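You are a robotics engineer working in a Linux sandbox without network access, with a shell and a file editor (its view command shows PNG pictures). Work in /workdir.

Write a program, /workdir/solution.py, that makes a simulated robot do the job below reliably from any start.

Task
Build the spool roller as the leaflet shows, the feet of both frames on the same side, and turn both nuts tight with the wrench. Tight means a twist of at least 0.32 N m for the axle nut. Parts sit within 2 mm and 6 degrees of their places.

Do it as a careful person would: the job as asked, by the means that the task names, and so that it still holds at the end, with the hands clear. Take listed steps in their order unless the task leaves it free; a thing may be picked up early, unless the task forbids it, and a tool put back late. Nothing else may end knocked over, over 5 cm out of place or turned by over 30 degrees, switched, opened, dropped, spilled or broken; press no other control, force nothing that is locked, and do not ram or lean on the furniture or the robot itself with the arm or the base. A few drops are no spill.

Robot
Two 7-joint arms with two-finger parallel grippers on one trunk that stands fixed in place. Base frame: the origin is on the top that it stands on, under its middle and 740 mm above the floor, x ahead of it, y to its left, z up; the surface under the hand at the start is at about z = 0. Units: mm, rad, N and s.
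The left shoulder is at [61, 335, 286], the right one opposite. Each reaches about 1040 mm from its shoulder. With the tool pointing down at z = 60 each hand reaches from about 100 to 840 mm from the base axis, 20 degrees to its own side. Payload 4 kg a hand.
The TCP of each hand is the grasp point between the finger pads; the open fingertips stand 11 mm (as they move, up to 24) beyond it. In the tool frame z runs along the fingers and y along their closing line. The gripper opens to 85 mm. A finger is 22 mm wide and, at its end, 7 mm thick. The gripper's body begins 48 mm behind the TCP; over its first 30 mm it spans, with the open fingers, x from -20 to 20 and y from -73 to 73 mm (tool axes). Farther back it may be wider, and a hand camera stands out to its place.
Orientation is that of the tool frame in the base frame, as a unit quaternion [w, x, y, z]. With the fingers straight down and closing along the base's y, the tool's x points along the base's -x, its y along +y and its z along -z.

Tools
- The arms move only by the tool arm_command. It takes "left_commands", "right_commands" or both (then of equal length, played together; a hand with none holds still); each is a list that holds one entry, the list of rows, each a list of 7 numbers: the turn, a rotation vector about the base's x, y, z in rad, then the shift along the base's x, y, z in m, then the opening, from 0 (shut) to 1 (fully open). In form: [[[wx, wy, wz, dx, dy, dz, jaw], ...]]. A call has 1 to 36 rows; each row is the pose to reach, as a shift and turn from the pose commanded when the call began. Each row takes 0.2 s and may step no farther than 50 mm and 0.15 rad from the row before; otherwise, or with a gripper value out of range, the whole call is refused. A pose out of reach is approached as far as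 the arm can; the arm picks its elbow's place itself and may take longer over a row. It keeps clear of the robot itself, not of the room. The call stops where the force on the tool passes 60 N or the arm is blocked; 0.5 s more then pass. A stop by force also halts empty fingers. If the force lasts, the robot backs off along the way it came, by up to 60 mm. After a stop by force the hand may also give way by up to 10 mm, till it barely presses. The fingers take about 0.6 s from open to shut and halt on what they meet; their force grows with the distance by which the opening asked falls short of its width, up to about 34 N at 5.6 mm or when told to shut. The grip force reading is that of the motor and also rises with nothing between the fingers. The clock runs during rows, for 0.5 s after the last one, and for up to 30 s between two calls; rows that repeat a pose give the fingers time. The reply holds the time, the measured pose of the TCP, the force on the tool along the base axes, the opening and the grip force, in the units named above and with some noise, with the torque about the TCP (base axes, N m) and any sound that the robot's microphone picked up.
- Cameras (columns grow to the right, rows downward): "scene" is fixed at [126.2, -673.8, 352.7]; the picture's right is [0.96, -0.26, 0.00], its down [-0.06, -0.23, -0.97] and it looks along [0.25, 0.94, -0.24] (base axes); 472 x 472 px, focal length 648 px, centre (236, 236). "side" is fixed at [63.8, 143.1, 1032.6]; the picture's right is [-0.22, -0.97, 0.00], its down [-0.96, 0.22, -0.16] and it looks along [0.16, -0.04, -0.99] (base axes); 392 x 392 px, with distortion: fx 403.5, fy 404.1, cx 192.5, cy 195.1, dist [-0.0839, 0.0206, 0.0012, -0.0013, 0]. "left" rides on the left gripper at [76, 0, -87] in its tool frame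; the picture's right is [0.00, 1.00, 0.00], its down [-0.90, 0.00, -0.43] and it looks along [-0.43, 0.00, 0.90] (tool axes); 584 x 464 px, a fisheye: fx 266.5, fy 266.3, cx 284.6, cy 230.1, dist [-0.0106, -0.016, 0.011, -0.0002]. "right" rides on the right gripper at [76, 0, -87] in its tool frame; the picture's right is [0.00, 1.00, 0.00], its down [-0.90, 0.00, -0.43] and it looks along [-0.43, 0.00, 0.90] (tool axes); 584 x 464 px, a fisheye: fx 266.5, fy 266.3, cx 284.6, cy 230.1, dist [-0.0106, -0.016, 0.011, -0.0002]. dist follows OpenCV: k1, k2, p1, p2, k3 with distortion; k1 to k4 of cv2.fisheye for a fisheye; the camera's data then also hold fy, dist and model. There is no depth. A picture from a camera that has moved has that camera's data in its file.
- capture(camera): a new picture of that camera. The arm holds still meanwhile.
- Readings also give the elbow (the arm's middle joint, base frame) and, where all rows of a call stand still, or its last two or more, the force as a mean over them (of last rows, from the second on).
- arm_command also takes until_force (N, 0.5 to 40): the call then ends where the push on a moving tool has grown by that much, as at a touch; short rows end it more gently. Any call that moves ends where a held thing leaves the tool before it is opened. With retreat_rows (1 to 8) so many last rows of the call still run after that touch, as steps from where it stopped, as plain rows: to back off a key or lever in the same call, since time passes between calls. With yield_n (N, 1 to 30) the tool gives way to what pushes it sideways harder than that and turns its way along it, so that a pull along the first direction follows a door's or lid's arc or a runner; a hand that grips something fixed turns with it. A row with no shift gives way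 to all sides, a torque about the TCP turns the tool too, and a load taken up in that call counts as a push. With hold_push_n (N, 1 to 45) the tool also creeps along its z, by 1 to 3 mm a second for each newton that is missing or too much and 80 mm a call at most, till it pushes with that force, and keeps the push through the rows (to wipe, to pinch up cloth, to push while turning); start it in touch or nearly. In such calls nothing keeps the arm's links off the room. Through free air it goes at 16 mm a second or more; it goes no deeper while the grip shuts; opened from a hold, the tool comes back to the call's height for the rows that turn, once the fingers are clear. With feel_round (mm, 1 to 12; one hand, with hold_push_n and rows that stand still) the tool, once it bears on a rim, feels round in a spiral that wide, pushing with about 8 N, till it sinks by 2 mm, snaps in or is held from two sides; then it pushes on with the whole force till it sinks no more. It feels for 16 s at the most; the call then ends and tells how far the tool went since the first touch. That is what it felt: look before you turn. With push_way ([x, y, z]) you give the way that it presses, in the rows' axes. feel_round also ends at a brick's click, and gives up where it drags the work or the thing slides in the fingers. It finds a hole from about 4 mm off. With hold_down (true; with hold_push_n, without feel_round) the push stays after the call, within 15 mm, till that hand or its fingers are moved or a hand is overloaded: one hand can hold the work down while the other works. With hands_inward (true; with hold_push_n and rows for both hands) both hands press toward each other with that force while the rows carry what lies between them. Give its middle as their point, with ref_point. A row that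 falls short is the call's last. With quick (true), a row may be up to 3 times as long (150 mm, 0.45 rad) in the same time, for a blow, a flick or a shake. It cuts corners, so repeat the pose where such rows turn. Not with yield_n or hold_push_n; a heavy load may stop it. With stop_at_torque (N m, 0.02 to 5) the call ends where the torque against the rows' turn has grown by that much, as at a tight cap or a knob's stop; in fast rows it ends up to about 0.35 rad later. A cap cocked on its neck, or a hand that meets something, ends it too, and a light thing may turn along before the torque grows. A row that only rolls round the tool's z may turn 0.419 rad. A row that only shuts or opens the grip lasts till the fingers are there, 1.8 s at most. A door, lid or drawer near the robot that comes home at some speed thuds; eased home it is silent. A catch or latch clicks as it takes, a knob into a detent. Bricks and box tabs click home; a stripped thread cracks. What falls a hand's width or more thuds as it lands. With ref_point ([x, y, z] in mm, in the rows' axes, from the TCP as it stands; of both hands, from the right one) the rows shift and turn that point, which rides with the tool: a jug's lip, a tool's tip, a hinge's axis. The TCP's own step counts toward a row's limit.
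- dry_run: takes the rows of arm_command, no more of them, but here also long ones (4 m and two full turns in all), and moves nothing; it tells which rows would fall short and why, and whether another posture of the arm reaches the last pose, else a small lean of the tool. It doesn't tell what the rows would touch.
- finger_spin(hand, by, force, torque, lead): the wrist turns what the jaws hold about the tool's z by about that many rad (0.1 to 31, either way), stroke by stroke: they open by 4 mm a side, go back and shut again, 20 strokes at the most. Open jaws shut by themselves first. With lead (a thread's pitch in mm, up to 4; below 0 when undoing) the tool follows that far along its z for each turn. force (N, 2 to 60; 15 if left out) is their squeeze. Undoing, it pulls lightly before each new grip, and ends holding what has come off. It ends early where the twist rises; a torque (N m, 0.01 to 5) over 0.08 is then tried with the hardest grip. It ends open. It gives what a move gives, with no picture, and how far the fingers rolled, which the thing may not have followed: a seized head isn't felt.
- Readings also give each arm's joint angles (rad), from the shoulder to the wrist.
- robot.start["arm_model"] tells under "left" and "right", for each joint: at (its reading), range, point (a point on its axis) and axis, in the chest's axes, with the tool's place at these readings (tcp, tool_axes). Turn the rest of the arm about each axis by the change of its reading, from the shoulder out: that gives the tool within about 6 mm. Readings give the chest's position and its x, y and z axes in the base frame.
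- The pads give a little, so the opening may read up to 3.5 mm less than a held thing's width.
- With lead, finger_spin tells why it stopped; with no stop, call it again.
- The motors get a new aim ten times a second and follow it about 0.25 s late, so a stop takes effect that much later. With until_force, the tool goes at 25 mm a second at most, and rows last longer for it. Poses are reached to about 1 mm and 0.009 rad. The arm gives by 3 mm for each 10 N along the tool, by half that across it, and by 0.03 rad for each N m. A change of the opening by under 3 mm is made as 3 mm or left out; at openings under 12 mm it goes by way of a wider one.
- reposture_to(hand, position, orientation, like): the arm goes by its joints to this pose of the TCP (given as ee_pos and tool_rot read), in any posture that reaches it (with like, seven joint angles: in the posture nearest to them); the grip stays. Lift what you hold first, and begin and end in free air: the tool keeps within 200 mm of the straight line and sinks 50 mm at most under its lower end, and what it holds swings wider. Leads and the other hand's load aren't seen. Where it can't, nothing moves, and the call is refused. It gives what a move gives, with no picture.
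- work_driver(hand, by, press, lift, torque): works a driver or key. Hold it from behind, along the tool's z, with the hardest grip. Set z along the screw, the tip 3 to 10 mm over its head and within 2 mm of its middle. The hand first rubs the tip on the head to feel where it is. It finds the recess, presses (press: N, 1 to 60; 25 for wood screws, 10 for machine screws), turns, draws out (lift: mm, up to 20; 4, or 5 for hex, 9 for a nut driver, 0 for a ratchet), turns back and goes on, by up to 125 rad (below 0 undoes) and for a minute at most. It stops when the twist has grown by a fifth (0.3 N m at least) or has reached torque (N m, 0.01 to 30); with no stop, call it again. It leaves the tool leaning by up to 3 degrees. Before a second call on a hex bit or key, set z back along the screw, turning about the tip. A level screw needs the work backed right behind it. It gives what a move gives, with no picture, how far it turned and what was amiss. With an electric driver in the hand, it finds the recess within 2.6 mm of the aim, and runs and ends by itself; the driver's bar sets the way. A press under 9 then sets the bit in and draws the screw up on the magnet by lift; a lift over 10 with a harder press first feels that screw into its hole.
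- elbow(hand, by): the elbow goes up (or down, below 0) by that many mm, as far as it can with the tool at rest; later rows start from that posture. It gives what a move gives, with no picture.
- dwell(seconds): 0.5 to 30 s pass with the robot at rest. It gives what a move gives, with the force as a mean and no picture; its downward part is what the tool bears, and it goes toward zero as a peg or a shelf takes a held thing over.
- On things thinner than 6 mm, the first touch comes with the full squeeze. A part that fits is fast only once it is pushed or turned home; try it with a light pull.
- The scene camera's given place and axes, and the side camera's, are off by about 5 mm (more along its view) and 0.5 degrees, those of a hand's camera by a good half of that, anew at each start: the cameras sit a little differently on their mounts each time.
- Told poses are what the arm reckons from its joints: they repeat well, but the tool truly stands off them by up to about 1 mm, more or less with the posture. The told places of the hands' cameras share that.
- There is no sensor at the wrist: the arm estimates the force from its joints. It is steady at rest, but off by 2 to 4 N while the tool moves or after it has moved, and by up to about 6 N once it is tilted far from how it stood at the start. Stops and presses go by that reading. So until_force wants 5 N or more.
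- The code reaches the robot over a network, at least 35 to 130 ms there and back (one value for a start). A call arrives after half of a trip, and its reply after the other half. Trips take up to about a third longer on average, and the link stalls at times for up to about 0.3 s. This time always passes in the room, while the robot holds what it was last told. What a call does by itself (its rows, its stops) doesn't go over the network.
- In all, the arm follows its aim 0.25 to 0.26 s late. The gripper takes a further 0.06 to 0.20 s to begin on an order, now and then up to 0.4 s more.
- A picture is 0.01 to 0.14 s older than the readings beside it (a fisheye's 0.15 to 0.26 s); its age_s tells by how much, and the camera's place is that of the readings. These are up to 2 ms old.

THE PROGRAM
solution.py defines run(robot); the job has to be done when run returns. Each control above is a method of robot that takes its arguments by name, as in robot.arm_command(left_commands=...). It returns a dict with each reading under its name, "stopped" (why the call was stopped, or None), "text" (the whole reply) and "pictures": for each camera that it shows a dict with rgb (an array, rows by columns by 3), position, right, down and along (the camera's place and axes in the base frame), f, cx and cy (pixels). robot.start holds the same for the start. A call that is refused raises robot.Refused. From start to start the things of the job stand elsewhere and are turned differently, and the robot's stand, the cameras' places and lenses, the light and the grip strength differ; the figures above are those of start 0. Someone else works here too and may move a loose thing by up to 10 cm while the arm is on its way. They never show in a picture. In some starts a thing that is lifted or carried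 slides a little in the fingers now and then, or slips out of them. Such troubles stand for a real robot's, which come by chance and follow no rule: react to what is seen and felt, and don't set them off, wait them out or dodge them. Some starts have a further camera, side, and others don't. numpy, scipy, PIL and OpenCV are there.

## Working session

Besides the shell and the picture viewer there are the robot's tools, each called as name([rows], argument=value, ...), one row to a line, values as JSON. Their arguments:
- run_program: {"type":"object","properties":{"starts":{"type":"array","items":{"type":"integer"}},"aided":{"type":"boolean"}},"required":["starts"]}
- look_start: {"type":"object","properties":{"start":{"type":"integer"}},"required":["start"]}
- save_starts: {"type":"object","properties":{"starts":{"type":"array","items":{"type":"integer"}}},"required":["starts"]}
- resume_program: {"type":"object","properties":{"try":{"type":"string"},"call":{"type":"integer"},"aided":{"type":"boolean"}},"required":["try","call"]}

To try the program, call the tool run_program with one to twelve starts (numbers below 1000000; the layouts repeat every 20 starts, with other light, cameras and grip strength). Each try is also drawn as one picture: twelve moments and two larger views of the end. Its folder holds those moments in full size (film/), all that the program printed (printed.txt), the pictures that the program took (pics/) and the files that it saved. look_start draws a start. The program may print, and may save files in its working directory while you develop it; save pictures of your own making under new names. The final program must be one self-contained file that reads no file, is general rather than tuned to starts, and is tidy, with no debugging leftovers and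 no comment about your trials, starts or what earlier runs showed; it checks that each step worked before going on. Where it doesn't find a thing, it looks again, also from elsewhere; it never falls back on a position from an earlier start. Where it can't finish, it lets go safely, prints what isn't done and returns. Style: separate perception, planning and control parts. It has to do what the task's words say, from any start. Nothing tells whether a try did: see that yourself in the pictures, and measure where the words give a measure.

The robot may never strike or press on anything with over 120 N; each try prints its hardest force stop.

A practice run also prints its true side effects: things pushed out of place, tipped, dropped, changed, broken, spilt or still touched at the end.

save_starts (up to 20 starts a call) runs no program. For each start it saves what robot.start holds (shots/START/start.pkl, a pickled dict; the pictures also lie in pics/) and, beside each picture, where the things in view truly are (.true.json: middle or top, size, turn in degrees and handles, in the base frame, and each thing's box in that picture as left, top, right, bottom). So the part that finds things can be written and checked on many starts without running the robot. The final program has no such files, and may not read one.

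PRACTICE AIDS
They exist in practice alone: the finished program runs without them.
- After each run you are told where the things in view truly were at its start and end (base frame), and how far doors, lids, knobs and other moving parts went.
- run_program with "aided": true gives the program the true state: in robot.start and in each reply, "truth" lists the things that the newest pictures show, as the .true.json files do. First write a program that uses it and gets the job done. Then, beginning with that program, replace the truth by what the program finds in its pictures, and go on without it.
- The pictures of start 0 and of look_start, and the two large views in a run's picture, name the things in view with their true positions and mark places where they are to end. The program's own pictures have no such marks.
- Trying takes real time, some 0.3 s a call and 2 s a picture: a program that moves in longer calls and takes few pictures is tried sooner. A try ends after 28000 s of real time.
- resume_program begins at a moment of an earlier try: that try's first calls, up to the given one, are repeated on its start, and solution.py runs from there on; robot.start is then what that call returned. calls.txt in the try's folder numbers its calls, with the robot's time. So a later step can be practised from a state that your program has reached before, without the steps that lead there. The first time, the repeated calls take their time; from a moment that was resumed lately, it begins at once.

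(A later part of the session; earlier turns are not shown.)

```bash
cd /workdir; sed -n 520,600p src/b_perception.py; cat src/d_control.py
```

```text
        for holder in kind.holders:
            guess = self.holder(kind, holder)
            if (patience or holder not in self.emptied) and all(apart(guess.place, part.place) > 8 for part in self.parts(kind)):
                part = fit(guess, views, slack_of(guess, 2), self.bodies(), (3, 2))
                self.loose += [part] if part.score > 0.45 and apart(part.place, guess.place) < 4 and worth_a_try(part) else []
        missing = self.due(kind) - len(self.parts(kind))
        if missing > 0:
            self.loose += list(filter(worth_a_try, self.search(kind, views, self.bodies())))[:missing]

    def give_up(self, part):
        self.loose.remove(part)
        self.doubted.append(part.place)

    def search(self, kind, views, others):
        found = search(kind, views, self.board, others)
        return [part for part in found if self.leaflet is None or self.leaflet.heights(part.place) < 25]

    def look_again(self, part, view):
        """Refits a loose part to a fresh view, or finds where it has gone; None if the view does not show it."""
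        others = self.bodies(without=part)
        seen = fit(part, [view], slack_of(part, 3), others)
        if part.kind is SPACER and (min(part.score, seen.score) < 0.35 or apart(seen.place, part.place) > 2.5):
            seen = spacer_attitude(seen, [view], self.board, others)
        elif part.kind is SPACER and not part.upright:
            seen = lying_spacer(seen, [view], others)
        elif part.kind is NUT:      # from afar it is not plain whether it lies flat or stands on edge
            seen = next((nut for nut in self.search(NUT, [view], others)
                         if apart(nut.place, seen.place) < 8 and nut.upright != seen.upright), seen)
        if seen.score < (0.35 if part.kind in (SPACER, SPANNER) else 0.45):
            seen = min(self.search(part.kind, [view], others), key=lambda body: apart(body.place, part.place), default=None)
        if seen and 2 < apart(seen.place, part.place) < 25 and abs(beyond_board(self.board, seen.place)) < 20 and seen.place[2] < 21:
            seen = on_or_off_board(seen, part.views, self.board, others)
        if seen and seen.place[2] < BOARD_TOP:
            seen = beside_board(seen, self.board)
        if seen:
            self.loose[self.loose.index(part)] = seen
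        else:
            self.give_up(part)
        return seen

    def follow_rollers(self, view):
        """Standing rollers are tall enough to be in the hand's way: notes one that is no longer where it was."""
        known = self.parts(ROLLER)
        for new in self.search(ROLLER, [view], self.bodies()) if known else ():
            scores = [fit(old, [view], slack_of(old, 2), self.bodies(without=old)).score for old in known]
            gone = [old for old, score in zip(known, scores) if score < 0.4 and apart(old.place, new.place) < 130]
            if gone and new.score > 0.7:
                gone[0].place, gone[0].axes = new.place, new.axes

    def in_hand(self, held, view):
        """Where in the tool frame a held part is seen to be. Of a small one only a slide along the fingers shows well."""
        hand, long = view.hand[0], held.kind is SIDE_FRAME
        part = replace(held, kind=SHADED.get(held.kind, held.kind)).carried_by(hand)
        slack = (2, 2, 2, 0, 0, 0.02) if long else (0.3, 0.3, 2, 0, 0, 0)
        trials = (fit(replace(part, place=part.place + by * hand.axes[:, 2]), [view], slack, (), (4, 2))
                  for by in (0, -4, 4, -8, 8, 12))
        seen = max(trials, key=lambda body: body.score - 0.015 * long * np.linalg.norm(body.place - part.place)).within(hand)
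        slide = seen.place[2] - held.place[2] - 0.5
        if seen.score < 0.42 or not (long or abs(slide) > 1.5):
            return held
        return seen if long else replace(held, place=held.place + slide * UP)

    def follow_top(self, view, others, top=None):
        """The side frame on the axles, which shows how the work sways and turns under the spanner."""
        top = top or next(part for part in self.mounted if part.kind is SIDE_FRAME).carried_by(self.frame)
        return fit(top, [view], (3, 3, 0, 0, 0, 0.03), others, (12, 6, 3, 2))

    def height_over(self, seat, view):
        """How far above its seat a part sits on the axle; None if the view shows none there."""
        part, others = seat.carried_by(self.frame), self.bodies()
        rises = np.arange(0, AXLE_TIP + part.kind.height / 2 - part.place[2], 5)
        best = best_of(fit(replace(part, place=part.place + rise * UP), [view], (0.15, 0.15, 3, 0, 0, 0), others, (3, 2))
                       for rise in rises)
        return best.place[2] - part.place[2] if best.score > 0.45 else None

    def take(self, part):
        self.loose.remove(part)
        self.emptied += [h for h in part.kind.holders if apart(self.holder(part.kind, h).place, part.place) < 5]
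# ======================================================================================
# Control
# ======================================================================================

FULLY_OPEN = 85.0
ROLL_ROW = 0.4      # a row that only rolls the tool may turn it this far
GIVE = 0.75         # the most that the arm yields to a push from below, for each N
DRAG_GIVE = 12.0    # how far it yields while it pushes a bearing along an axle
SPIN_SQUEEZE = 10.0
SPIN_TWIST = 0.06   # the fingers only run a nut down; it is for the spanner to tighten it
DRIFT = 0.33        # as it yields, the tool moves away from the shoulder by this share of that


class Arm:
    """One arm with its gripper and its camera."""

    def __init__(self, robot, side):
        self.robot, self.side = robot, side
        self.limb = Limb(robot.start["arm_model"][side], robot.start["chest position"])
        self.read(robot.start)
        self.mount = Mount(robot.start["pictures"][side], self.place, self.axes)
        self.aim, self.aim_axes = self.place, self.axes     # as last commanded: rows count from there
        self.opening = min(self.width, FULLY_OPEN)          # as last asked
        self.held = None                                    # the part between the fingers, in the tool frame
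        self.resting = self.calibrated = False

    def read(self, reply):
        def reading(name):
            return np.array(reply[f"{self.side}_{name}"], float)
        self.place, self.width = reading("ee_pos"), float(reading("gripper_width"))
        self.axes = Rotation.from_quat(np.roll(reading("tool_rot"), -1)).as_matrix()
        self.force, self.torque = reading("wrist_force"), reading("wrist_torque")
        self.joints, self.inward = reading("joint angles"), 1 if self.side == "right" else -1
        self.roll = np.pi + self.inward * self.joints[6]
        self.stopped = reply.get("stopped")

    @property
    def pose(self):
        return Pose.of(self.place, self.axes)

    @property
    def aimed(self):
        return Pose.of(self.aim, self.aim_axes)

    def correct_aim(self, share=1.0):
        """Moves the reckoned aim by this share toward the measured pose."""
        self.aim = self.aim + share * (self.place - self.aim)
        self.aim_axes = turn(share * turn_vector(self.axes @ self.aim_axes.T)) @ self.aim_axes

    def play(self, rows, **options):
        """Plays rows of a turn and a shift, both counted from the aim."""
        listed = [[*map(float, spin), *(float(d) / 1000 for d in shift), self.opening / FULLY_OPEN] for spin, shift in rows]
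        self.read(self.robot.arm_command(**{f"{self.side}_commands": [listed]}, **options))
        self.aim, self.aim_axes = self.aim + rows[-1][1], turn(rows[-1][0]) @ self.aim_axes
        if self.stopped:
            self.correct_aim()
        if self.held and self.width < 4:
            name, self.held = self.held.kind.name, None
            raise Trouble(f"the {name} slipped out of the fingers")

    def follow(self, poses, **options):
        """Moves through poses, one for each row; tells whether it was stopped on the way."""
        while poses:
            rows = [np.array([turn_vector(pose.axes @ self.aim_axes.T), pose.place - self.aim]) for pose in poses[:33]]
            rows = list(itertools.takewhile(lambda row: np.linalg.norm(row[0]) < 2.9, rows))
            lead_in = int(np.max(np.linalg.norm(rows[0], axis=1) / [0.145, 48])) + 1
            self.play([rows[0] * k / lead_in for k in range(1, lead_in)] + rows, **options)
            if self.stopped:
                return True
            if not options and np.linalg.norm(self.place - self.aim) > 15:
                self.correct_aim()
                raise Trouble(f"the {self.side} arm fell short of its pose")
            poses = poses[len(rows):]
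        return False

    def move(self, poses):
        """Moves through poses in free air."""
        if self.follow(poses + poses[-1:]):
            raise Trouble(f"the {self.side} arm met something on its way")
        self.correct_aim(0.3 if np.linalg.norm(self.place - self.aim) < 1.5 else 1.0)

    def go(self, goal, step=12.0):
        for _ in range(2):
            self.move(line(self.pose, goal, step))
            if np.linalg.norm(self.place - goal.place) < 1.5:
                return

    def rise(self, by, step=20.0):
        self.go(self.aimed.at(self.place[2] + by), step)

    def touch(self, goal, force, gentle=6.0):
        """Goes down toward a pose, slowly over its last stretch, till it meets that force; tells whether it did."""
        start = self.aimed
        slow = goal.shifted(np.clip(start.place[2] - goal.place[2], 0, gentle) * UP)
        fast = line(start, slow, 5) if start.place[2] > slow.place[2] + 0.5 else []
        return self.follow(fast + line(fast[-1] if fast else start, goal, 1.6), until_force=force)

    def press(self, goal, force, touch=0.0, stop=True):
        """Pushes something from so far above a pose straight down; tells how far above that pose it got.

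        With a hard stop there, the rows lead on beyond it till the force is reached."""
        heights = np.r_[np.arange(150, 0, -5), np.arange(0, -(GIVE * force + 3) * stop - 1, -2.5)]
        heights = heights[heights < self.aim[2] - goal.place[2] - 1]
        gives = np.clip(touch - heights, 0, DRAG_GIVE) + np.maximum(-heights - DRAG_GIVE, 0)
        inward = DRIFT * unit(at_height(self.limb.shoulder - goal.place, 0))
        if not self.follow([goal.shifted(z * UP + give * inward) for z, give in zip(heights, gives)], until_force=force):
            self.follow([goal.at(self.place[2])] * 2, until_force=force)
        return self.place[2] - goal.place[2]

    def nudge(self, shift):
        self.play([(np.zeros(3), shift)])

    def grip(self, opening):
        self.opening = float(opening)
        self.nudge(np.zeros(3))

    def release(self):
        self.held = None
        self.grip(opening_for(self.width))

    def spin(self, angle):
        """Rolls the upright tool, clockwise as seen from above."""
        count = int(abs(angle) / ROLL_ROW) + 1
        self.play([(-UP * angle * k / count, np.zeros(3)) for k in [*range(1, count + 1), count]])

    def spin_down(self, angle):
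        """Turns a nut down its thread stroke by stroke; tells whether it got snug on the way."""
        self.read(self.robot.finger_spin(hand=self.side, by=float(min(angle, 31)), force=SPIN_SQUEEZE,
                                         torque=SPIN_TWIST, lead=THREAD_PITCH))
        self.correct_aim()
        self.opening = min(self.width, FULLY_OPEN)
        return any(words in (self.stopped or "") for words in ("twist", "too hard"))

    def twist_at(self, pose):
        """Goes to a pose close by; gives the twist that is felt against turning clockwise, in N m."""
        self.follow([pose] * 2)
        return self.torque[2]

    @property
    def swivel(self):
        """How far the first joint is turned from where the arm points; turned far, it soon reaches its end."""
        return self.joints[0] - self.inward * heading(self.limb.span(self.pose))

    def square_shoulder(self):
        """Takes the usual posture, with the tool where it is."""
        like = self.joints * [1, 0, 0, 1, 0, 1, 1] - self.swivel * np.eye(7)[0]
        orientation = np.roll(Rotation.from_matrix(self.axes).as_quat(), 1)
        self.read(self.robot.reposture_to(hand=self.side, position=self.place.tolist(),
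                                          orientation=orientation.tolist(), like=like.tolist()))
        self.correct_aim()

    def look(self):
        self.read(self.robot.dwell(seconds=0.5))
        picture = self.robot.capture(camera=self.side)["pictures"][self.side]
        return View(picture, self.place, self.width, self.mount)
```

```bash
cd /workdir; cat src/c_planning.py
```

```text
# ======================================================================================
# Planning
# ======================================================================================

TRAVEL_FLOOR = AXLE_TIP + 14        # between two places the hand and its load stay above this
LOOK_FLOOR = 96.0                   # the fingertips' height for a look at a part: above a standing roller
LOWEST_OVER_AXLE = AXLE_TIP - 42    # the TCP's height at which an axle between the fingers nears the palm
ROW_SHIFT, ROW_TURN = 45.0, 0.13
YAWS = np.arange(24) * 15 * DEG
LEANS = np.array([0, 8, -8, 16, -16, 24, -24, 32, -32]) * DEG
PAD_OFFSETS = (0, 4, -4, 7, -7)
WOUND_UP, UNWOUND = 325 * DEG, 25 * DEG      # the hand's roll at either end of a stroke on a nut
FLAT = 60 * DEG                     # from one flat of a nut to the next
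STROKE = 58 * DEG                   # the longest pull of the spanner
JAW_CLEAR = 21.0                    # drawn back so far, its jaw is clear of the nut
SAG = {ROLLER: 6, SPANNER: 10}      # by how much these may come to hang lower than they were taken
SMALL = (SPACER, NUT)               # short enough to fall on their faces when they are let go aslant
CAMERA_PLACE = np.array([76.0, 0.0, -87.0])


@dataclass(eq=False)
class Pose:
    """A pose of the tool: fingers down and turned by yaw. A tilt leans the hand toward that yaw, camera on top."""
    place: np.ndarray
    yaw: float
    tilt: float = 0.0

    @cached_property
    def axes(self):
        return turn_z(self.yaw) @ turn_y(self.tilt) @ np.diag([-1.0, 1.0, -1.0])

    @staticmethod
    def of(place, axes):
        return Pose(place, heading(axes[:, 1]) - np.pi / 2, np.arctan2(axes[2, 0], -axes[2, 2]))

    @staticmethod
    def putting(local, point, yaw, tilt=0.0):
        """The pose that brings a point of the tool frame to a point of the base frame."""
        return Pose(point - Pose(point, yaw, tilt).axes @ local, yaw, tilt)

    def to_world(self, points):
        return np.asarray(points, float) @ self.axes.T + self.place

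    def lowest(self, points):
        return self.to_world(points)[:, 2].min()

    def shifted(self, by):
        return replace(self, place=self.place + by)

    def at(self, z):
        return replace(self, place=at_height(self.place, z))

    def turned(self, angle, pivot):
        return Pose(pivot + turn_z(angle) @ (self.place - pivot), self.yaw + angle, self.tilt)


def line(start, goal, step=ROW_SHIFT):
    """Poses, one for each row, on the straight way to the goal."""
    shift, spin, lean = goal.place - start.place, wrap(goal.yaw - start.yaw), goal.tilt - start.tilt
    count = int(max(np.linalg.norm(shift) / step, np.hypot(spin, lean) / ROW_TURN)) + 1
    return [Pose(start.place + s * shift, start.yaw + s * spin, start.tilt + s * lean)
            for s in np.arange(1, count + 1) / count]


class Limb:
    """What one arm can reach with its elbow up."""

    # Least and greatest value, and the distance from them at which the strain begins.
    LIMITS = np.array([(262, 722, 45),                  # from the shoulder to the wrist
                       (0.25, 1.9, 0.2),                # the wrist's bend
                       (-2.6, 2.6, 0.6),                # the forearm's twist
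                       (20 * DEG, 340 * DEG, 0.2),      # the hand's roll
                       (240, np.inf, 20),               # from the shoulder to the wrist, seen from above
                       (112, np.inf, 90),               # the same from the other shoulder, less the room that a lean takes
                       (55, np.inf, 50)])               # how far the wrist is ahead of the shoulder

    def __init__(self, model, chest):
        shoulder, elbow, wrist = np.array(model["point"])[[1, 3, 5]]
        self.shoulder = shoulder + chest
        self.upper, self.fore, self.hand = np.linalg.norm(np.diff([shoulder, elbow, wrist, model["tcp"]], axis=0), axis=1)

    def span(self, pose):
        return pose.place - self.hand * pose.axes[:, 2] - self.shoulder

    def posture(self, pose):
        span, (_, closing, fingers) = self.span(pose), pose.axes.T
        length, side = np.linalg.norm(span), unit(np.cross(UP, span))
        drop = np.arccos(np.clip((self.fore ** 2 + length ** 2 - self.upper ** 2) / (2 * self.fore * length), -1, 1))
        forearm = turn(side * drop) @ unit(span)
        hinge = unit(np.cross(forearm, fingers))
        return np.array([length, np.arccos(np.clip(forearm @ fingers, -1, 1)),
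                         np.arctan2(np.cross(side, hinge) @ forearm, side @ hinge),
                         np.arctan2(np.cross(closing, hinge) @ fingers, closing @ hinge) % (2 * np.pi),
                         np.hypot(*span[:2]), np.hypot(span[0], span[1] + 2 * self.shoulder[1]) - 70 * abs(np.sin(pose.tilt)), span[0]])

    def roll(self, pose):
        return self.posture(pose)[3]

    def strain(self, pose):
        """Zero well inside the limits, one at a limit and infinite beyond."""
        spare = np.min((self.posture(pose)[:, None] - self.LIMITS[:, :2]) * [1, -1], axis=1) / self.LIMITS[:, 2]
        return np.sum(np.maximum(1 - spare, 0) ** 2) if spare.min() >= 0 else np.inf

    def swing(self, start, roll, goal):
        """Poses on the way to the goal that takes the wrist round the shoulder and keeps the roll in its range."""
        ends = []
        for pose, near in ((start, roll), (goal, self.roll(goal))):
            span = self.span(pose)
            bearing = heading(span)
            ends.append([np.hypot(*span[:2]), bearing, pose.place[2], near + wrap(pose.yaw - bearing - near), pose.tilt])

        def between(share):
            radius, bearing, z, spin, tilt = np.array([1 - share, share]) @ ends
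            wrist = self.shoulder + radius * way(bearing)
            return Pose.putting([0, 0, -self.hand], wrist, bearing + spin, tilt).at(z)

        samples = [between(share) for share in np.linspace(0, 1, 9)]
        rows = max(max(np.linalg.norm(b.place - a.place) / ROW_SHIFT, np.hypot(b.yaw - a.yaw, b.tilt - a.tilt) / ROW_TURN)
                   for a, b in zip(samples, samples[1:]))
        return [between(share) for share in np.linspace(0, 1, int(8 * rows) + 2)]

    def rest(self):
        """High and out to its own side, clear of the other arm."""
        bearing = np.sign(self.shoulder[1]) * 35 * DEG
        return Pose(at_height(self.shoulder + 330 * way(bearing), 520), bearing + np.pi)


def skin(boxes, step):
    """Points all over the faces of boxes."""
    points = []
    for ranges in boxes:
        grid = np.stack(np.meshgrid(*(np.linspace(a, b, int((b - a) / step) + 2) for a, b in ranges)), axis=-1)
        outer = np.ones(grid.shape[:3], bool)
        outer[1:-1, 1:-1, 1:-1] = False
        points.append(grid[outer])
    return np.vstack(points)


@lru_cache(maxsize=64)
def hand_points(width, opening):
    """The fingers as they sweep from one opening to the other, and the bulk behind: links, cameras and wrist."""
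    boxes = finger_boxes(width, opening)
    behind = [((55, 100), (-25, 25), (-115, -66)), ((36, 60), (-14, 14), (-128, -92)), ((30, 75), (-47, 47), (-175, -138)),
              ((-52, -28), (-26, 26), (-122, -79)), ((-42, 42), (-44, 44), (-140, -96)), ((-48, 46), (-46, 46), (-320, -140))]
    return skin(boxes[:4], 3), np.vstack([skin(boxes[4:], 8), skin(behind, 12)])


class Relief:
    """The height of all that stands on the table, on a grid of 1 mm round the board."""

    SIZE = 1100
    ENDLESS = 2000

    def __init__(self, scene, shoulders, without=None, axle=None):
        self.origin = np.round(scene.board.place[:2]) - self.SIZE // 2
        self.points = np.dstack([np.moveaxis(np.indices((self.SIZE,) * 2), 0, 2) + self.origin, np.zeros((self.SIZE,) * 2)])
        self.heights = scene.leaflet.heights(self.points) if scene.leaflet else np.zeros((self.SIZE,) * 2)
        for body in scene.bodies(without):
            for prism in body.kind.solid:
                self.raise_to(body, prism)
        cv2.circle(self.heights, self.cell(np.zeros(2)), 58, self.ENDLESS, -1)      # the robot's trunk
        if axle is not None:
            cv2.circle(self.heights, self.cell(axle), 19, 0, -1)
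        self.aloft = np.clip(beyond_board(scene.board, self.points) - 120, 0, 150)      # room for things that were not seen
        for shoulder in shoulders:
            cv2.line(self.aloft, self.cell(np.zeros(2)), self.cell(shoulder), self.ENDLESS, 104)
        self.widened = {}

    def cell(self, point):
        return [int(k) for k in self.cells(point)[::-1]]

    def cells(self, points):
        return np.clip(np.round(points[..., :2] - self.origin).astype(int), 0, self.SIZE - 1)

    def raise_to(self, body, prism, far=1e6):
        corners = body.to_world(prism.corners)
        low, high = self.cells(corners.min(axis=0)), self.cells(corners.max(axis=0)) + 1
        window = self.heights[low[0]:high[0], low[1]:high[1]]
        eye = at_height(corners.mean(axis=0), far)
        rays = unit(self.points[low[0]:high[0], low[1]:high[1]].reshape(-1, 3) - eye)
        np.maximum(window, (far + body.entry(eye, rays, [prism]) * rays[:, 2]).reshape(window.shape), out=window)

    def lift(self, points, margin, high=False):
        """How far the points must rise to clear all that lies within a margin of them; high ones also mind the shoulders."""
        if (margin, high) not in self.widened:
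            kernel = cv2.getStructuringElement(cv2.MORPH_ELLIPSE, (2 * margin + 1,) * 2)
            heights = np.maximum(self.heights, self.aloft) if high else self.heights
            self.widened[margin, high] = cv2.dilate(heights.astype(np.float32), kernel)
        return np.max(self.widened[margin, high][tuple(self.cells(points).T)] - points[:, 2])

    def room(self, pose, width, opening, rise=0.0):
        """A cost for how narrow it is for the hand, and the pose raised by what it needs, up to rise."""
        fingers, bulk = (pose.to_world(points) for points in hand_points(round(width), round(opening)))
        if self.lift(bulk, 6, True) < -3:
            for margin, cost in ((4, 0), (2, 0.4), (1, 1.5), (0, 4)):
                lift = max(self.lift(fingers, margin) + 1.3, 0)
                if lift <= rise:
                    return cost + 0.3 * lift, pose.shifted(lift * UP)
        return np.inf, pose

    def free_spots(self, radius):
        """Points of the board with at least so much level room round them, each with that room."""
        level = (abs(self.heights - BOARD_TOP) < 0.5).astype(np.uint8)
        room = cv2.distanceTransform(level, cv2.DIST_L2, 5)[::15, ::15]
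        return list(zip(self.points[::15, ::15][room >= radius] + BOARD_TOP * UP, room[room >= radius]))


@dataclass
class Hold:
    """Where the fingers may take a part: a point of it that lies so deep between them, and the hand's choices."""
    point: np.ndarray
    depth: float
    width: float
    yaws: np.ndarray
    tilts: np.ndarray = field(default_factory=lambda: LEANS)
    offsets: tuple = (0,)
    cost: float = 0.0       # by which it is worse than the part's best hold


def holds(part):
    kind, both_ways = part.kind, np.array([0, np.pi])
    if not part.upright:
        along = heading(part.axes[:, 2]) + both_ways
        if kind is ROLLER:
            return [Hold(part.place, 12, 30, along, np.arange(-60, 61, 6) * DEG),
                    Hold(part.place, 10, kind.height, along + np.pi / 2),
                    *(Hold(part.to_world([0, 0, z]), 12, 30, along, np.arange(-54, 55, 6) * DEG, cost=2) for z in (-16, 16))]
        return [Hold(part.place, 5, kind.width * np.cos(aslant) + kind.height * abs(np.sin(aslant)), along + aslant,
                     offsets=(*PAD_OFFSETS, 9, -9, 10.5, -10.5), cost=min(6 * abs(np.sin(2 * aslant)), 3))
                for aslant in np.array([0, -7, 7, -15, 15, -45, 45, -75, 75, 90]) * DEG]
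    if kind is SPANNER:
        return [Hold(on_spanner(part, station), depth, width, handle_heading(part) + both_ways, cost=cost + 3 * (depth < 9))
                for station, width, cost in ((92, kind.width, 0), (80, 12.5, 1), (68, 12, 2)) for depth in (9, 3.5)]
    if kind is SIDE_FRAME:
        return [Hold(part.to_world([0, -5, 4]), 6.5, kind.width, part.yaw + both_ways)]
    top = part.place + kind.height / 2 * UP
    if kind is ROLLER:
        return [Hold(top, 20, kind.width, YAWS)]
    return [Hold(top, 6, kind.width, part.yaw + YAWS[::4] if kind is NUT else YAWS, offsets=PAD_OFFSETS)]


def slightness(held, width):
    """A cost for how little of a small lying part's length the pads cover."""
    if held.kind not in SMALL or abs(held.axes[2, 2]) > 0.75:
        return 0.0
    along = held.to_world(np.linspace(-0.5, 0.5, 17)[:, None] * held.kind.height * UP)
    covered = np.mean((abs(along[:, 0]) < 11) & (along[:, 2] < finger_reach(width) - 1.8))
    return 6 * (1 - covered) if covered > 0.45 else np.inf


def opening_for(width):
    return min(8 + 1.12 * width, 85.0)


def standing_tilts(held):
    """The hand's tilts at which a held part will stand when it is let go, the best first."""
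    sideways, along = held.axes[[0, 2], 2]
    standing = wrap(np.arctan2(-sideways, along) - 40 * DEG, np.pi) + 40 * DEG
    low_corner = held.kind in SMALL and held.place[0] < 1       # there it nearly touches the board when let go
    rights_itself = (43 if low_corner else 3) * DEG
    tilts = sorted({np.clip(standing, -45 * DEG, most * DEG) for most in (62, 55, 48)}, reverse=True)
    return [tilt for tilt in tilts if abs(held.axes[1, 2]) < 0.3 and abs(standing - tilt) < rights_itself
            and Pose(np.zeros(3), 0, tilt).to_world(held.place - 12 * UP)[2] < 10]


def squared_up(part, yaw, width):
    """A small lying part between pads that have closed to this width: they hold it by its ends, or across its bore."""
    return replace(part, axes=lying(yaw + 90 * DEG * (width < 10.5)))


@dataclass
class Grasp:
    arm: object
    pose: Pose
    width: float
    held: Body          # the part in the tool frame
    direct: bool        # whether it can go on to its seat from this grasp
    stands: bool        # whether it can be put down upright
    cost: float


class Planner:
    """Chooses arms, poses and ways that are in reach and clear of what the scene holds."""

    def __init__(self, scene, arms):
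        self.scene, self.arms = scene, arms
        self.shunned = []       # poses at which something went wrong

    def relief(self, without=None, axle=None):
        return Relief(self.scene, [arm.limb.shoulder for arm in self.arms], without, axle)

    def effort(self, arm, pose, rise=0.0):
        """What it costs this arm to get to a pose, and from there up by so much."""
        cost = arm.limb.strain(pose) + arm.limb.strain(pose.shifted(rise * UP))
        if np.isinf(cost):
            return cost
        cost += sum(3 for bad in self.shunned if apart(bad.place, pose.place) < 30 and abs(wrap(bad.yaw - pose.yaw)) < 0.7)
        return cost + 0.2 * abs(arm.limb.roll(pose) - arm.roll) + 1.5 * arm.resting + 1.5 * (not arm.calibrated)

    @staticmethod
    def cheapest(options, what, place=None):
        """The choice of least cost among tuples that begin with their cost."""
        cost, *choice = min(options, key=lambda option: option[0], default=(np.inf,))
        if np.isinf(cost):
            raise NoRoom(what, place)
        return choice

    def route(self, arm, goal, opening):
        """Poses from where the arm is up to a safe height, across, and down to the goal."""
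        fingers, bulk = hand_points(round(opening), round(opening))
        points = np.vstack([fingers, bulk] + ([arm.held.corners() + SAG.get(arm.held.kind, 0) * UP] if arm.held else []))
        relief, frame = self.relief(), self.scene.frame.place
        hubs = [Pose(frame, heading(frame - arm.limb.shoulder) + roll) for roll in (arm.roll, arm.limb.roll(goal))]
        ahead = [pose.shifted([70, 0, 0]) for pose in (arm.pose, goal)]
        for stops in ([arm.pose, goal], [arm.pose, *hubs, goal], [arm.pose, ahead[0], *hubs, ahead[1], goal]):
            z = max(max(relief.lift(pose.to_world(points), 6) + 12, relief.lift(pose.to_world(bulk), 5, True) + 12,
                        TRAVEL_FLOOR - pose.lowest(points))
                    for pose in self.swings(arm, [stop.at(0) for stop in stops])[1:])
            if z < 500:
                across = self.swings(arm, [stop.at(max(z, stop.place[2])) for stop in stops])
                up = line(arm.pose, across[0]) + across[:1] if z > arm.place[2] + 3 else []
                down = across[-1:] + line(across[-1], goal, 30) if z > goal.place[2] + 3 else [goal]
                return up + across[1:] + down
        raise Trouble("found no way past the robot's own body")

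    @staticmethod
    def swings(arm, stops):
        poses = [stops[0]]
        for k, stop in enumerate(stops[1:]):
            poses += arm.limb.swing(poses[-1], arm.limb.roll(poses[-1]) if k else arm.roll, stop)[1:]
        return poses

    def lookout(self, arms, eye, yaw=None):
        """An arm and a pose that bring its camera to a point, or as near to it as is in reach."""
        relief, options = self.relief(), []
        for arm, facing, nearer in itertools.product(arms, YAWS, (0, 40, -40, 80, -80, 130, -130, 200)):
            pose = Pose.putting(CAMERA_PLACE, eye - nearer * unit(at_height(eye - arm.limb.shoulder, 0)), facing)
            cost = self.effort(arm, pose) + abs(nearer) / 30 + (0 if yaw is None else 1.5 * abs(wrap(facing - yaw)))
            if cost < np.inf:
                options.append((cost + relief.room(pose, 0, 85)[0], arm, pose))
        return self.cheapest(options, "look there")

    def over(self, grasp):
        """A pose straight above a grasp from which to look at the part."""
        fingers = hand_points(round(grasp.width), round(opening_for(grasp.width)))[0]
        return grasp.pose.shifted(max(LOOK_FLOOR - grasp.pose.lowest(fingers), 45) * UP)

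    def grasps(self, part, relief):
        for hold, arm in itertools.product(holds(part), self.arms):
            for yaw, tilt in itertools.product(hold.yaws, hold.tilts):
                pad = np.array([0, 0, finger_reach(hold.width) - hold.depth])
                effort = self.effort(arm, Pose.putting(pad, hold.point, yaw, tilt), TRAVEL_FLOOR - BOARD_TOP)
                for offset in hold.offsets if effort < np.inf else ():
                    pose = Pose.putting(pad + [offset, 0, 0], hold.point, yaw, tilt)
                    narrow, pose = relief.room(pose, hold.width, opening_for(hold.width), 2.5 + 3 * abs(np.sin(tilt)))
                    cost = effort + narrow + hold.cost + slightness(part.within(pose), hold.width)
                    if cost < np.inf:
                        yield self.rate(arm, pose, hold.width, part, offset, cost)

    def grasp(self, part, seat=None):
        """The best grasp for a part: one that takes it to its seat, else one that takes it to a better place."""
        grasps = sorted(self.grasps(part, self.relief(without=part)), key=lambda grasp: grasp.cost)
        bare = seat and self.relief(without=part, axle=seat.place)
        for grasp in grasps[:60]:
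            if not (seat and grasp.direct) or min(cost for cost, _ in self.seatings(grasp, seat, bare)) < np.inf:
                return grasp
        if grasps and abs(grasps[0].pose.tilt) > 10 * DEG:
            return replace(grasps[0], direct=False)
        raise NoRoom(f"take the {part.kind.name}", (seat if grasps else part).place)

    @staticmethod
    def rate(arm, pose, width, part, offset, cost):
        held = part.within(pose)
        stands = bool(standing_tilts(held))
        direct = part.upright and (part.kind is not NUT or (pose.tilt == 0 and offset == 0))
        if part.kind is ROLLER and stands and not part.upright:
            cost += 3 * abs(abs(pose.tilt) - 50 * DEG)
        else:
            cost += 6 * abs(pose.tilt) + 0.12 * abs(offset + 7 * (stands and not part.upright))
        if part.kind is SPANNER:
            direct = direct and held.place[0] > 0       # the jaw belongs on the camera's side
            cost += 12 * abs(pose.tilt) + 12 * (not direct)
        return Grasp(arm, pose, width, held, direct, stands, cost + (0 if direct else 5 if stands else 10))

    def seatings(self, grasp, seat, relief):
        """Poses that have the held part on its seat, or as low over it as the palm allows, with their costs."""
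        held, tilt, opening = grasp.held, grasp.pose.tilt, opening_for(grasp.width)
        fixed_yaw = seat.yaw - held.carried_by(Pose(seat.place, 0, tilt)).yaw
        for yaw in {SIDE_FRAME: [fixed_yaw], SPANNER: fixed_yaw + YAWS[::4]}.get(held.kind, YAWS):
            pose = Pose.putting(held.place, seat.place, yaw, tilt)
            pose = pose.at(max(pose.place[2], LOWEST_OVER_AXLE))
            cost = self.effort(grasp.arm, pose, TRAVEL_FLOOR - pose.lowest(held.corners()))
            if cost < np.inf:
                cost += relief.room(pose, grasp.width, opening, 3)[0] + self.next_step_cost(grasp, pose, seat, relief)
            yield cost, pose

    def next_step_cost(self, grasp, pose, seat, relief):
        """A nut needs a long first stroke. The spanner needs room to turn, and best comes along the frame, which tips least so."""
        limb, kind = grasp.arm.limb, grasp.held.kind
        if kind is NUT:
            return abs(limb.roll(pose) - WOUND_UP)
        if kind is SPANNER:
            free, narrow = self.pull(grasp, pose, seat.place, relief)
            across = abs(np.sin(grasp.held.carried_by(pose).yaw - self.scene.frame.yaw))
            return 3 * across + narrow + 6 * (STROKE - free) if free > 0.35 * STROKE else np.inf
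        return 0.0

    @staticmethod
    def pull(grasp, pose, pivot, relief):
        """How far the spanner can be pulled round from a pose and still be drawn off, and the worst cost on that way."""
        handle = np.array([on_spanner(grasp.held, station) for station in range(-10, 130, 4)])
        approach, free, worst, spare = grasp.held.carried_by(pose).yaw, 0.0, 0.0, 0.06
        for angle in np.linspace(-spare, STROKE + spare, 11):
            swept = [pose.turned(-angle, pivot).shifted(-back * way(approach - angle)) for back in (0, JAW_CLEAR)]
            cost = max(np.inf if relief.lift(p.to_world(handle), 16) > 0
                       else grasp.arm.limb.strain(p) + relief.room(p, grasp.width, grasp.width + 16)[0] for p in swept)
            if np.isinf(cost):
                break
            free, worst = angle - spare, max(worst, cost)
        return free, worst

    def seating(self, grasp, seat):
        options = self.seatings(grasp, seat, self.relief(axle=seat.place))
        return self.cheapest(options, f"bring the {grasp.held.kind.name} to its place", seat.place)[0]

    def set_downs(self, grasp, tilt, stands, relief):
        """Poses at this tilt that have the held part just over a free spot of the board, the best first."""
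        arm, held = grasp.arm, grasp.held
        size = np.linalg.norm(held.kind.corners[:, :2] if stands else held.kind.corners, axis=1).max()
        fingers = hand_points(round(grasp.width), round(opening_for(grasp.width)))[0]
        level = Pose(np.zeros(3), 0, tilt)
        bottom = min(level.lowest(held.corners()), level.lowest(fingers) - 1.5)
        spots = [(-min(room, size + 45) / 10 + abs(apart(spot, arm.limb.shoulder) - 480) / 150
                  + max(190 - apart(spot, self.scene.frame.place), 0) / 30 * (held.kind is ROLLER), spot)
                 for spot, room in relief.free_spots(min(size + 8, 42))]
        options = []
        for rank, (worth, spot) in enumerate(sorted(spots, key=lambda s: s[0])):
            for yaw in YAWS if rank < 60 or len(options) < 10 else ():
                pose = Pose.putting(held.place, spot, yaw, tilt).at(BOARD_TOP - bottom)
                cost = worth + self.effort(arm, pose, TRAVEL_FLOOR - BOARD_TOP)
                if cost < np.inf and relief.lift(pose.to_world(held.corners()), 4) < 1:
                    cost += relief.room(pose, grasp.width, opening_for(grasp.width), 1)[0]
                    options += [(cost, pose)] * bool(cost < np.inf)
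        return [pose for _, pose in sorted(options, key=lambda option: option[0])]

    def laying_down(self, grasp):
        """A pose in which to let the held part go, upright if that can be, and how the part will rest there."""
        held, relief = replace(grasp.held, score=0.0), self.relief()
        if held.kind in (SPANNER, SIDE_FRAME):      # these go back on their rests
            pose = self.back_on_rests(grasp)
            part = held.carried_by(pose)
            if self.effort(grasp.arm, pose, TRAVEL_FLOOR - BOARD_TOP) < np.inf and relief.lift(part.corners(), 2) < 7:
                return pose, part
        for tilt in standing_tilts(held):
            for pose in self.set_downs(grasp, tilt, True, relief)[:1]:
                part = held.carried_by(pose)
                return pose, Body(held.kind, at_height(part.place, BOARD_TOP + held.kind.height / 2), turn_z(part.yaw))
        poses = self.set_downs(grasp, grasp.pose.tilt, False, relief)
        if not poses:
            raise NoRoom(f"put the {held.kind.name} down", None)
        pose = next((pose for pose in poses[:150] if self.can_stand_up(held.carried_by(pose), relief)), poses[0])
        return pose, held.carried_by(pose)

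    def back_on_rests(self, grasp):
        held, tilt = grasp.held, grasp.pose.tilt
        home, level = self.scene.holder(held.kind, held.kind.holders[0]), held.carried_by(Pose(np.zeros(3), 0, tilt))
        if held.kind is SPANNER:        # either side up
            return Pose.putting(on_spanner(held, 80), on_spanner(home, 80), handle_heading(home) - handle_heading(level), tilt)
        return Pose.putting(held.place, home.place, home.yaw - level.yaw, tilt)

    def can_stand_up(self, part, relief):
        """Whether a lying part can be taken so that it stands when it is put down, even if it rolls a little."""
        rolled = (replace(part, place=part.place + aside * np.cross(UP, part.axes[:, 2])) for aside in (0, -8, 8))
        return all(any(grasp.stands and grasp.cost < 12 for grasp in self.grasps(body, relief)) for body in rolled)

    def at_axle(self, point, opening, tilt, cost_of):
        """An arm and a pose in which the fingertips, astride an axle, are at this point of it."""
        relief, options = self.relief(axle=point), []
        edge = np.array([-11.0 * (tilt > 0), 0, finger_reach(opening)])
        for arm, yaw in itertools.product(self.arms, YAWS):
            pose = Pose.putting(edge, point, yaw, tilt)
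            cost = self.effort(arm, pose, TRAVEL_FLOOR - point[2])
            if cost < np.inf:
                options.append((cost + cost_of(arm, pose) + relief.room(pose, opening, opening + 12)[0], arm, pose))
        return self.cheapest(options, "reach the part on the axle", point)

    def pushing(self, point, opening, tilt):
        """Under load the arm yields along its reach: the pads should lie that way."""
        return self.at_axle(point, opening, tilt, lambda arm, pose: abs(np.sin(pose.yaw - heading(point - arm.limb.shoulder))))

    def spinning(self, point):
        """At a nut the wrist needs room to roll both ways."""
        return self.at_axle(point, NUT.width, 0, lambda arm, pose: 3 * abs(arm.limb.roll(pose) - WOUND_UP + 1.5 * FLAT))

    def pinching(self, point, width, yaw):
        """The fingers close along the line that they would at this yaw."""
        return self.at_axle(point, width, 0, lambda arm, pose: 10 * abs(np.sin(pose.yaw - yaw)))
```

```bash
cd /workdir; sed -n 1,330p src/e_job.py
```

```text
# ======================================================================================
# The job
# ======================================================================================

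TRIES = 7
SEATED = 2.5            # a part counts as on its seat when it is seen no higher than this
FELT_SEATED = 1.6       # or when it is felt no higher than this
PUSH_OPENINGS = {SPACER: 10.0, BEARING: 11.0, ROLLER: 23.0, SIDE_FRAME: 0.0, NUT: 11.0}
PUSH_FORCE = 38.0
PUSH_TILT = 34 * DEG    # leaning so, the fingertips reach down an axle that is longer than they are
JAW_LIFT = 1.5          # the spanner's jaw goes so far above the nut's middle, to be clear of the frame
JAW_ON = 0.8            # and stops so far short of having the nut at its bottom
TIGHT = 0.88            # the felt load at which a nut has stopped turning, about twice the twist that the task asks
PRY = 0.3               # a twist also pries the fingers open: so much is added to that load for each mm
MOST_SWIVEL = 1.2
OVERVIEWS = [(400, -170, 340), (400, -20, 340), (400, 130, 340)]
STATIONS = [(x, -25, 312) for x in (-250, -90, 80, 220)]        # places for the camera, in the board's axes
FAR_STATIONS = [(-380, -60, 330), (-200, -170, 330), (60, -170, 330), (330, -110, 330), (330, 90, 330),
                (60, 110, 330), (-200, 110, 330)]
PROBES = np.vstack([np.zeros((1, 3)), circle(1.3, 6)[[0, 3, 1, 4, 2, 5]], circle(2.6, 10)])


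class Job:
    def __init__(self, robot):
        self.scene = Scene()
        self.arms = [Arm(robot, side) for side in ("right", "left")]
        self.planner = Planner(self.scene, self.arms)
        self.grasp = None       # by which the working arm holds its part
        self.tight = []         # the nuts that the spanner has been turned on far enough

    # ---------------------------------------------------------------- getting about

    def travel(self, goal, opening=None):
        arm = self.arm
        try:
            route = self.planner.route(arm, goal, arm.width if opening is None else opening)
            if opening is not None:
                if arm.place[2] < TRAVEL_FLOOR + 15:        # the fingers keep their opening till they are clear
                    top = max(k for k, pose in enumerate(route) if k == 0 or apart(pose.place, arm.place) < 0.5)
                    arm.move(route[:top + 1])
                    route = route[top:]
                arm.opening = opening
            arm.move(route)
        except Trouble:
            self.planner.shunned.append(goal)
            raise

    def rest(self, arm):
        goal = arm.limb.rest()
        if self.scene.frame:
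            arm.move(self.planner.route(arm, goal, arm.width))
        else:
            lifted = arm.pose.at(max(arm.place[2], OVERVIEWS[0][2]))
            arm.move(line(arm.pose, lifted) + arm.limb.swing(lifted, arm.roll, goal))
        arm.resting = True
        if abs(arm.swivel) > MOST_SWIVEL:
            with contextlib.suppress(arm.robot.Refused):
                arm.square_shoulder()

    def use(self, arm):
        for other in self.arms:
            if other is not arm and not other.resting:
                self.rest(other)
        self.arm, arm.resting = arm, False
        if self.scene.frame and not arm.calibrated:
            self.calibrate([])

    def look_from(self, eye, arms, yaw=None):
        arm, pose = self.planner.lookout(arms, eye, yaw)
        self.use(arm)
        self.travel(pose, None if arm.held else FULLY_OPEN)
        return arm.look()

    def station(self, place):
        return at_height(self.scene.board.to_world(place), place[2])

    # ---------------------------------------------------------------- finding things

    def survey(self, arm):
        """Finds the board, the leaflet and the parts."""
        scene, views = self.scene, []
        self.use(arm)
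        if abs(arm.swivel) > MOST_SWIVEL:
            self.rest(arm)
            self.use(arm)
        arm.opening = FULLY_OPEN
        arm.go(arm.pose.at(max(arm.place[2], OVERVIEWS[0][2])), ROW_SHIFT)
        for roll, higher in ((320 * DEG, 0), (250 * DEG, 90), (160 * DEG, 90)):
            for place in sorted(np.array(OVERVIEWS) + higher * UP, key=lambda place: apart(place, arm.place)):
                arm.move(arm.limb.swing(arm.pose, arm.roll, Pose(place, heading(place - arm.limb.shoulder) + roll)))
                views.append(arm.look())
            if scene.find_frame(views):
                break
        else:
            raise Trouble("the axle frame was not found")
        scene.leaflet = find_leaflet(views, scene.board)
        for kind in (ROLLER, SIDE_FRAME):
            scene.find_parts(kind, views)
        stations = self.calibrate(views)
        scene.leaflet = find_leaflet(views[-3:] + stations, scene.board) or scene.leaflet
        scene.loose = []
        for kind in (ROLLER, SIDE_FRAME, BEARING, SPANNER, NUT, SPACER):
            scene.find_parts(kind, stations)

    def calibrate(self, views):
        """Looks along the board and at the frame from all sides to learn how the camera sits; gives the former views."""
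        arm, scene = self.arm, self.scene
        arm.calibrated = True
        eyes = [self.station(place) for place in STATIONS]
        eyes = eyes if apart(eyes[0], arm.place) < apart(eyes[-1], arm.place) else eyes[::-1]
        stations = [self.look_from(eye, [arm], scene.board.yaw + np.pi / 2) for eye in eyes]
        views = views + stations
        rolls = [(5.6, 165, 0), (4.2, 200, 40), (2.7, 165, 0), (1.3, 200, 30)]
        for roll, z, aside in rolls if arm.roll > np.pi else rolls[::-1]:
            yaw = heading(scene.frame.place - arm.limb.shoulder) + roll
            self.travel(Pose(at_height(scene.frame.place + aside * way(yaw), z), yaw))
            views.append(arm.look())
        frame, board = calibrate(arm.mount, views, [scene.frame, scene.board], scene.bodies()[2:])
        scene.move_frame(frame)
        scene.board = board
        return stations

    def look_for(self, kind, count, stations, near, again=False):
        """Looks from these stations, the nearest first, till so many loose parts of a kind are known.

        When it looks again, it does so from the other side and with more patience."""
        scene = self.scene
        for eye in sorted(map(self.station, stations), key=lambda eye: apart(eye, near)):
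            if len(scene.parts(kind)) < count:
                with contextlib.suppress(NoRoom):       # a far station may be out of reach
                    view = self.look_from(eye, self.arms, scene.board.yaw + (-90 if again else 90) * DEG)
                    scene.follow_rollers(view)
                    scene.find_parts(kind, [view], 2 * again)

    def find_part(self, kind, near):
        """The loose part of a kind that is nearest to a place; where none is known, the hands look about for one."""
        scene = self.scene
        self.look_for(kind, 1, STATIONS, near)
        self.look_for(kind, 1, FAR_STATIONS, near)
        self.look_for(kind, 1, STATIONS + FAR_STATIONS, near, again=True)
        if not scene.parts(kind):
            raise Trouble(f"no {kind.name} was found")
        return min(scene.parts(kind), key=lambda part: apart(part.place, near))

    def find_frame_again(self):
        for higher in (0, 80):
            if self.scene.find_frame([self.look_from(self.station((x, -25, 330 + higher)), [self.arm]) for x in (-70, 70)]):
                return
        raise Trouble("the axle frame is not to be seen")

    def inspect(self, seat):
        """How far above its seat a part sits on the axle, or None if there is none."""
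        scene, arm = self.scene, self.arm
        if seat.kind in (NUT, SPACER) and seat.place[2] > 40:
            return self.feel_top(seat)
        for aside in (None, 70 * DEG, 70 * DEG):
            place = seat.carried_by(scene.frame).place
            if aside is None and apart(arm.place, place) < 15 and apart(arm.pose.to_world(CAMERA_PLACE), place) > 60:
                view = arm.look()
            else:
                yaw = arm.pose.yaw + (aside or 0)
                view = self.look_from(at_height(place - 95 * way(yaw), 252), [arm], yaw)
            height = scene.height_over(seat, view) if scene.refit_frame(view, [seat.carried_by(scene.frame)]) else None
            if height is not None:
                return height
        return None

    def feel_top(self, seat):
        """The same for small parts high on the axle, which do not show well: the fingertips touch them, astride it."""
        top, opening = seat.carried_by(self.scene.frame).place + seat.kind.height / 2 * UP, PUSH_OPENINGS[seat.kind]
        arm, goal = self.planner.spinning(top) if seat.kind is NUT else self.planner.pushing(top, opening, 0)
        self.reach_over(arm, goal, opening)
        arm.touch(goal.shifted(-5 * UP), 6, 18)
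        height = arm.place[2] - goal.place[2]
        self.leave_push()
        return height if height > -3 else None

    # ---------------------------------------------------------------- taking and laying down

    def take(self, kind, near, seat=None):
        """Takes the part of a kind that is nearest to a place, after a fresh look at it from above."""
        scene, planner = self.scene, self.planner
        for _ in range(6):
            part = self.find_part(kind, near)
            near, grasp = part.place, planner.grasp(part, seat and seat.carried_by(scene.frame))
            self.use(grasp.arm)
            self.travel(planner.over(grasp), opening_for(grasp.width))
            view = self.arm.look()
            scene.follow_rollers(view)
            part = scene.look_again(part, view)
            if part is None:
                planner.shunned.append(grasp.pose)
                continue
            near, grasp = part.place, planner.grasp(part, seat and seat.carried_by(scene.frame))
            pose = self.arm.pose
            if grasp.arm is self.arm and apart(grasp.pose.place, pose.place) < 12 \
                    and np.hypot(wrap(grasp.pose.yaw - pose.yaw), grasp.pose.tilt - pose.tilt) < 20 * DEG:
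                return self.pick(part, grasp)
        raise Trouble(f"the {kind.name} could not be taken")

    def fetch(self, kind, seat):
        """Takes a part so that it can go on its seat; one that lies badly is first put in a better place."""
        near = seat.carried_by(self.scene.frame).place      # a part that fell close by must go before it is built over
        self.look_for(kind, self.scene.due(kind), STATIONS, near)
        for _ in range(5):
            self.take(kind, near, seat)
            if self.grasp.direct:
                return
            self.lay_down()
            near = self.arm.place
        raise Trouble(f"the {kind.name} could not be stood up")

    def make_room(self, place):
        """Moves a roller away that crowds this place; else forgets the part there, so that it is looked for anew."""
        scene = self.scene
        if any(1 < apart(roller.place, place) < 130 for roller in scene.parts(ROLLER)):
            self.take(ROLLER, place)
            self.lay_down()
        else:
            scene.loose = [part for part in scene.loose if apart(part.place, place) > 1]

    def pick(self, part, grasp):
        arm = self.arm
        arm.opening = opening_for(grasp.width)
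        arm.go(grasp.pose.at(arm.place[2]))
        arm.touch(grasp.pose, 10, 3)
        if arm.place[2] < grasp.pose.place[2] + 3:
            arm.grip(0)
            if -3.5 < arm.width - grasp.width < 2.5 or (arm.width > 5 and not part.upright):
                gripped = squared_up(part, arm.pose.yaw, arm.width) if part.kind in SMALL and not part.upright else part
                arm.held = gripped.within(arm.pose)
                arm.held.place[1] = grasp.held.place[1]
                self.grasp = replace(grasp, held=arm.held, width=grasp.width if part.upright else arm.width)
                self.scene.take(part)
                arm.rise(16, 8)
                return
            arm.release()
        self.planner.shunned.append(grasp.pose)
        self.scene.give_up(part)
        raise Trouble(f"the fingers missed the {part.kind.name}")

    def lay_down(self):
        pose, part = self.planner.laying_down(self.grasp)
        self.put(pose, part)

    def put(self, pose, part):
        """Lowers the held part till it touches, near this pose, and lets it go."""
        arm = self.arm
        self.travel(pose.at(pose.place[2] + LOOK_FLOOR - BOARD_TOP))
        arm.touch(pose.shifted(-2 * UP), 6)
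        if arm.place[2] > pose.place[2] + 12:
            self.planner.shunned.append(pose)
            raise Trouble(f"something is in the way of the {part.kind.name}")
        arm.release()
        self.scene.loose.append(part)
        arm.rise(45, 12)

    # ---------------------------------------------------------------- mounting

    def hover(self, seat):
        """Holds the part over the axles, looks at both, and gives the pose that has it on its seat."""
        arm, scene = self.arm, self.scene
        for _ in range(2):
            goal = self.planner.seating(self.grasp, seat.carried_by(scene.frame))
            self.travel(self.sunk(goal, AXLE_TIP - TRAVEL_FLOOR))
            view = arm.look()
            if scene.refit_frame(view, [arm.held.carried_by(view.hand[0])]):
                arm.held = scene.in_hand(arm.held, view)
                target = seat.carried_by(scene.frame)
                turn_by = wrap(target.yaw - arm.held.carried_by(goal).yaw) * (seat.kind is SIDE_FRAME)
                return Pose.putting(arm.held.place, target.place, goal.yaw + turn_by, goal.tilt)
            self.find_frame_again()
        raise Trouble("the axle frame is not where it was")

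    def depth(self, pose):
        """How far below the axles' tips the held part reaches at this pose."""
        return AXLE_TIP - pose.to_world(self.arm.held.place)[2] + self.arm.held.kind.height / 2

    def sunk(self, pose, depth):
        return pose.shifted((self.depth(pose) - depth) * UP)

    def feel_for(self, goal, below):
        """Lowers the held part to a pose, trying round about till it gets so far below; gives that pose, or None."""
        arm = self.arm
        for probe in PROBES:
            trial = goal.shifted(turn_z(goal.yaw) @ probe)
            arm.go(trial.shifted(6 * UP))
            arm.go(trial.shifted(3 * UP))       # the felt force jumps as the arm turns from rising to sinking
            arm.touch(trial.shifted(-(below + 4) * UP), 7, 7)
            if arm.place[2] < goal.place[2] - below:
                return trial
            arm.rise(3)
        return None

    def feel_tip(self, on_tip):
        """Touches the axle's tip with the held part's rim; gives the pose at the height that this proves."""
        arm, aside = self.arm, on_tip.shifted(4.5 * on_tip.axes[:, 1])
        arm.go(aside.shifted(4 * UP))
        if not arm.touch(aside.shifted(-8.5 * UP), 7, 13):
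            raise Trouble(f"the {arm.held.kind.name} did not meet the axle")
        on_tip = on_tip.at(arm.place[2])
        arm.rise(3)
        return on_tip

    def thread_on(self, seat):
        """Puts the held part on its axle and lets it go there."""
        arm, kind = self.arm, seat.kind
        goal = self.hover(seat)
        on_tip = self.sunk(goal, 0)
        start = self.feel_for(self.feel_tip(on_tip), 0.8) if kind in (BEARING, NUT) else self.feel_for(on_tip, 7)
        if kind is BEARING:         # it grips the axle, maybe unfelt: the fingers only start it, and never draw it back
            if start is None:
                arm.go(on_tip.at(arm.place[2]))
            arm.press(arm.aimed if start else on_tip, 20)
        elif start is None:
            raise Trouble(f"the {kind.name} does not go on the axle")
        elif kind is NUT:           # one long stroke starts it on the thread
            arm.nudge(-1.3 * UP)
            arm.spin(arm.roll - UNWOUND)
        else:
            goal = start.at(goal.place[2])
            arm.touch(goal.at(max(goal.place[2] - 4, LOWEST_OVER_AXLE)), 8, 10)
            if kind is ROLLER and arm.place[2] > goal.place[2] + 3.5:
                arm.rise(3)
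                if self.feel_for(goal.shifted(6 * UP), 2.5) is None:
                    raise Trouble("the roller does not go on its bearing")
        arm.release()
        self.clear_axle()
```

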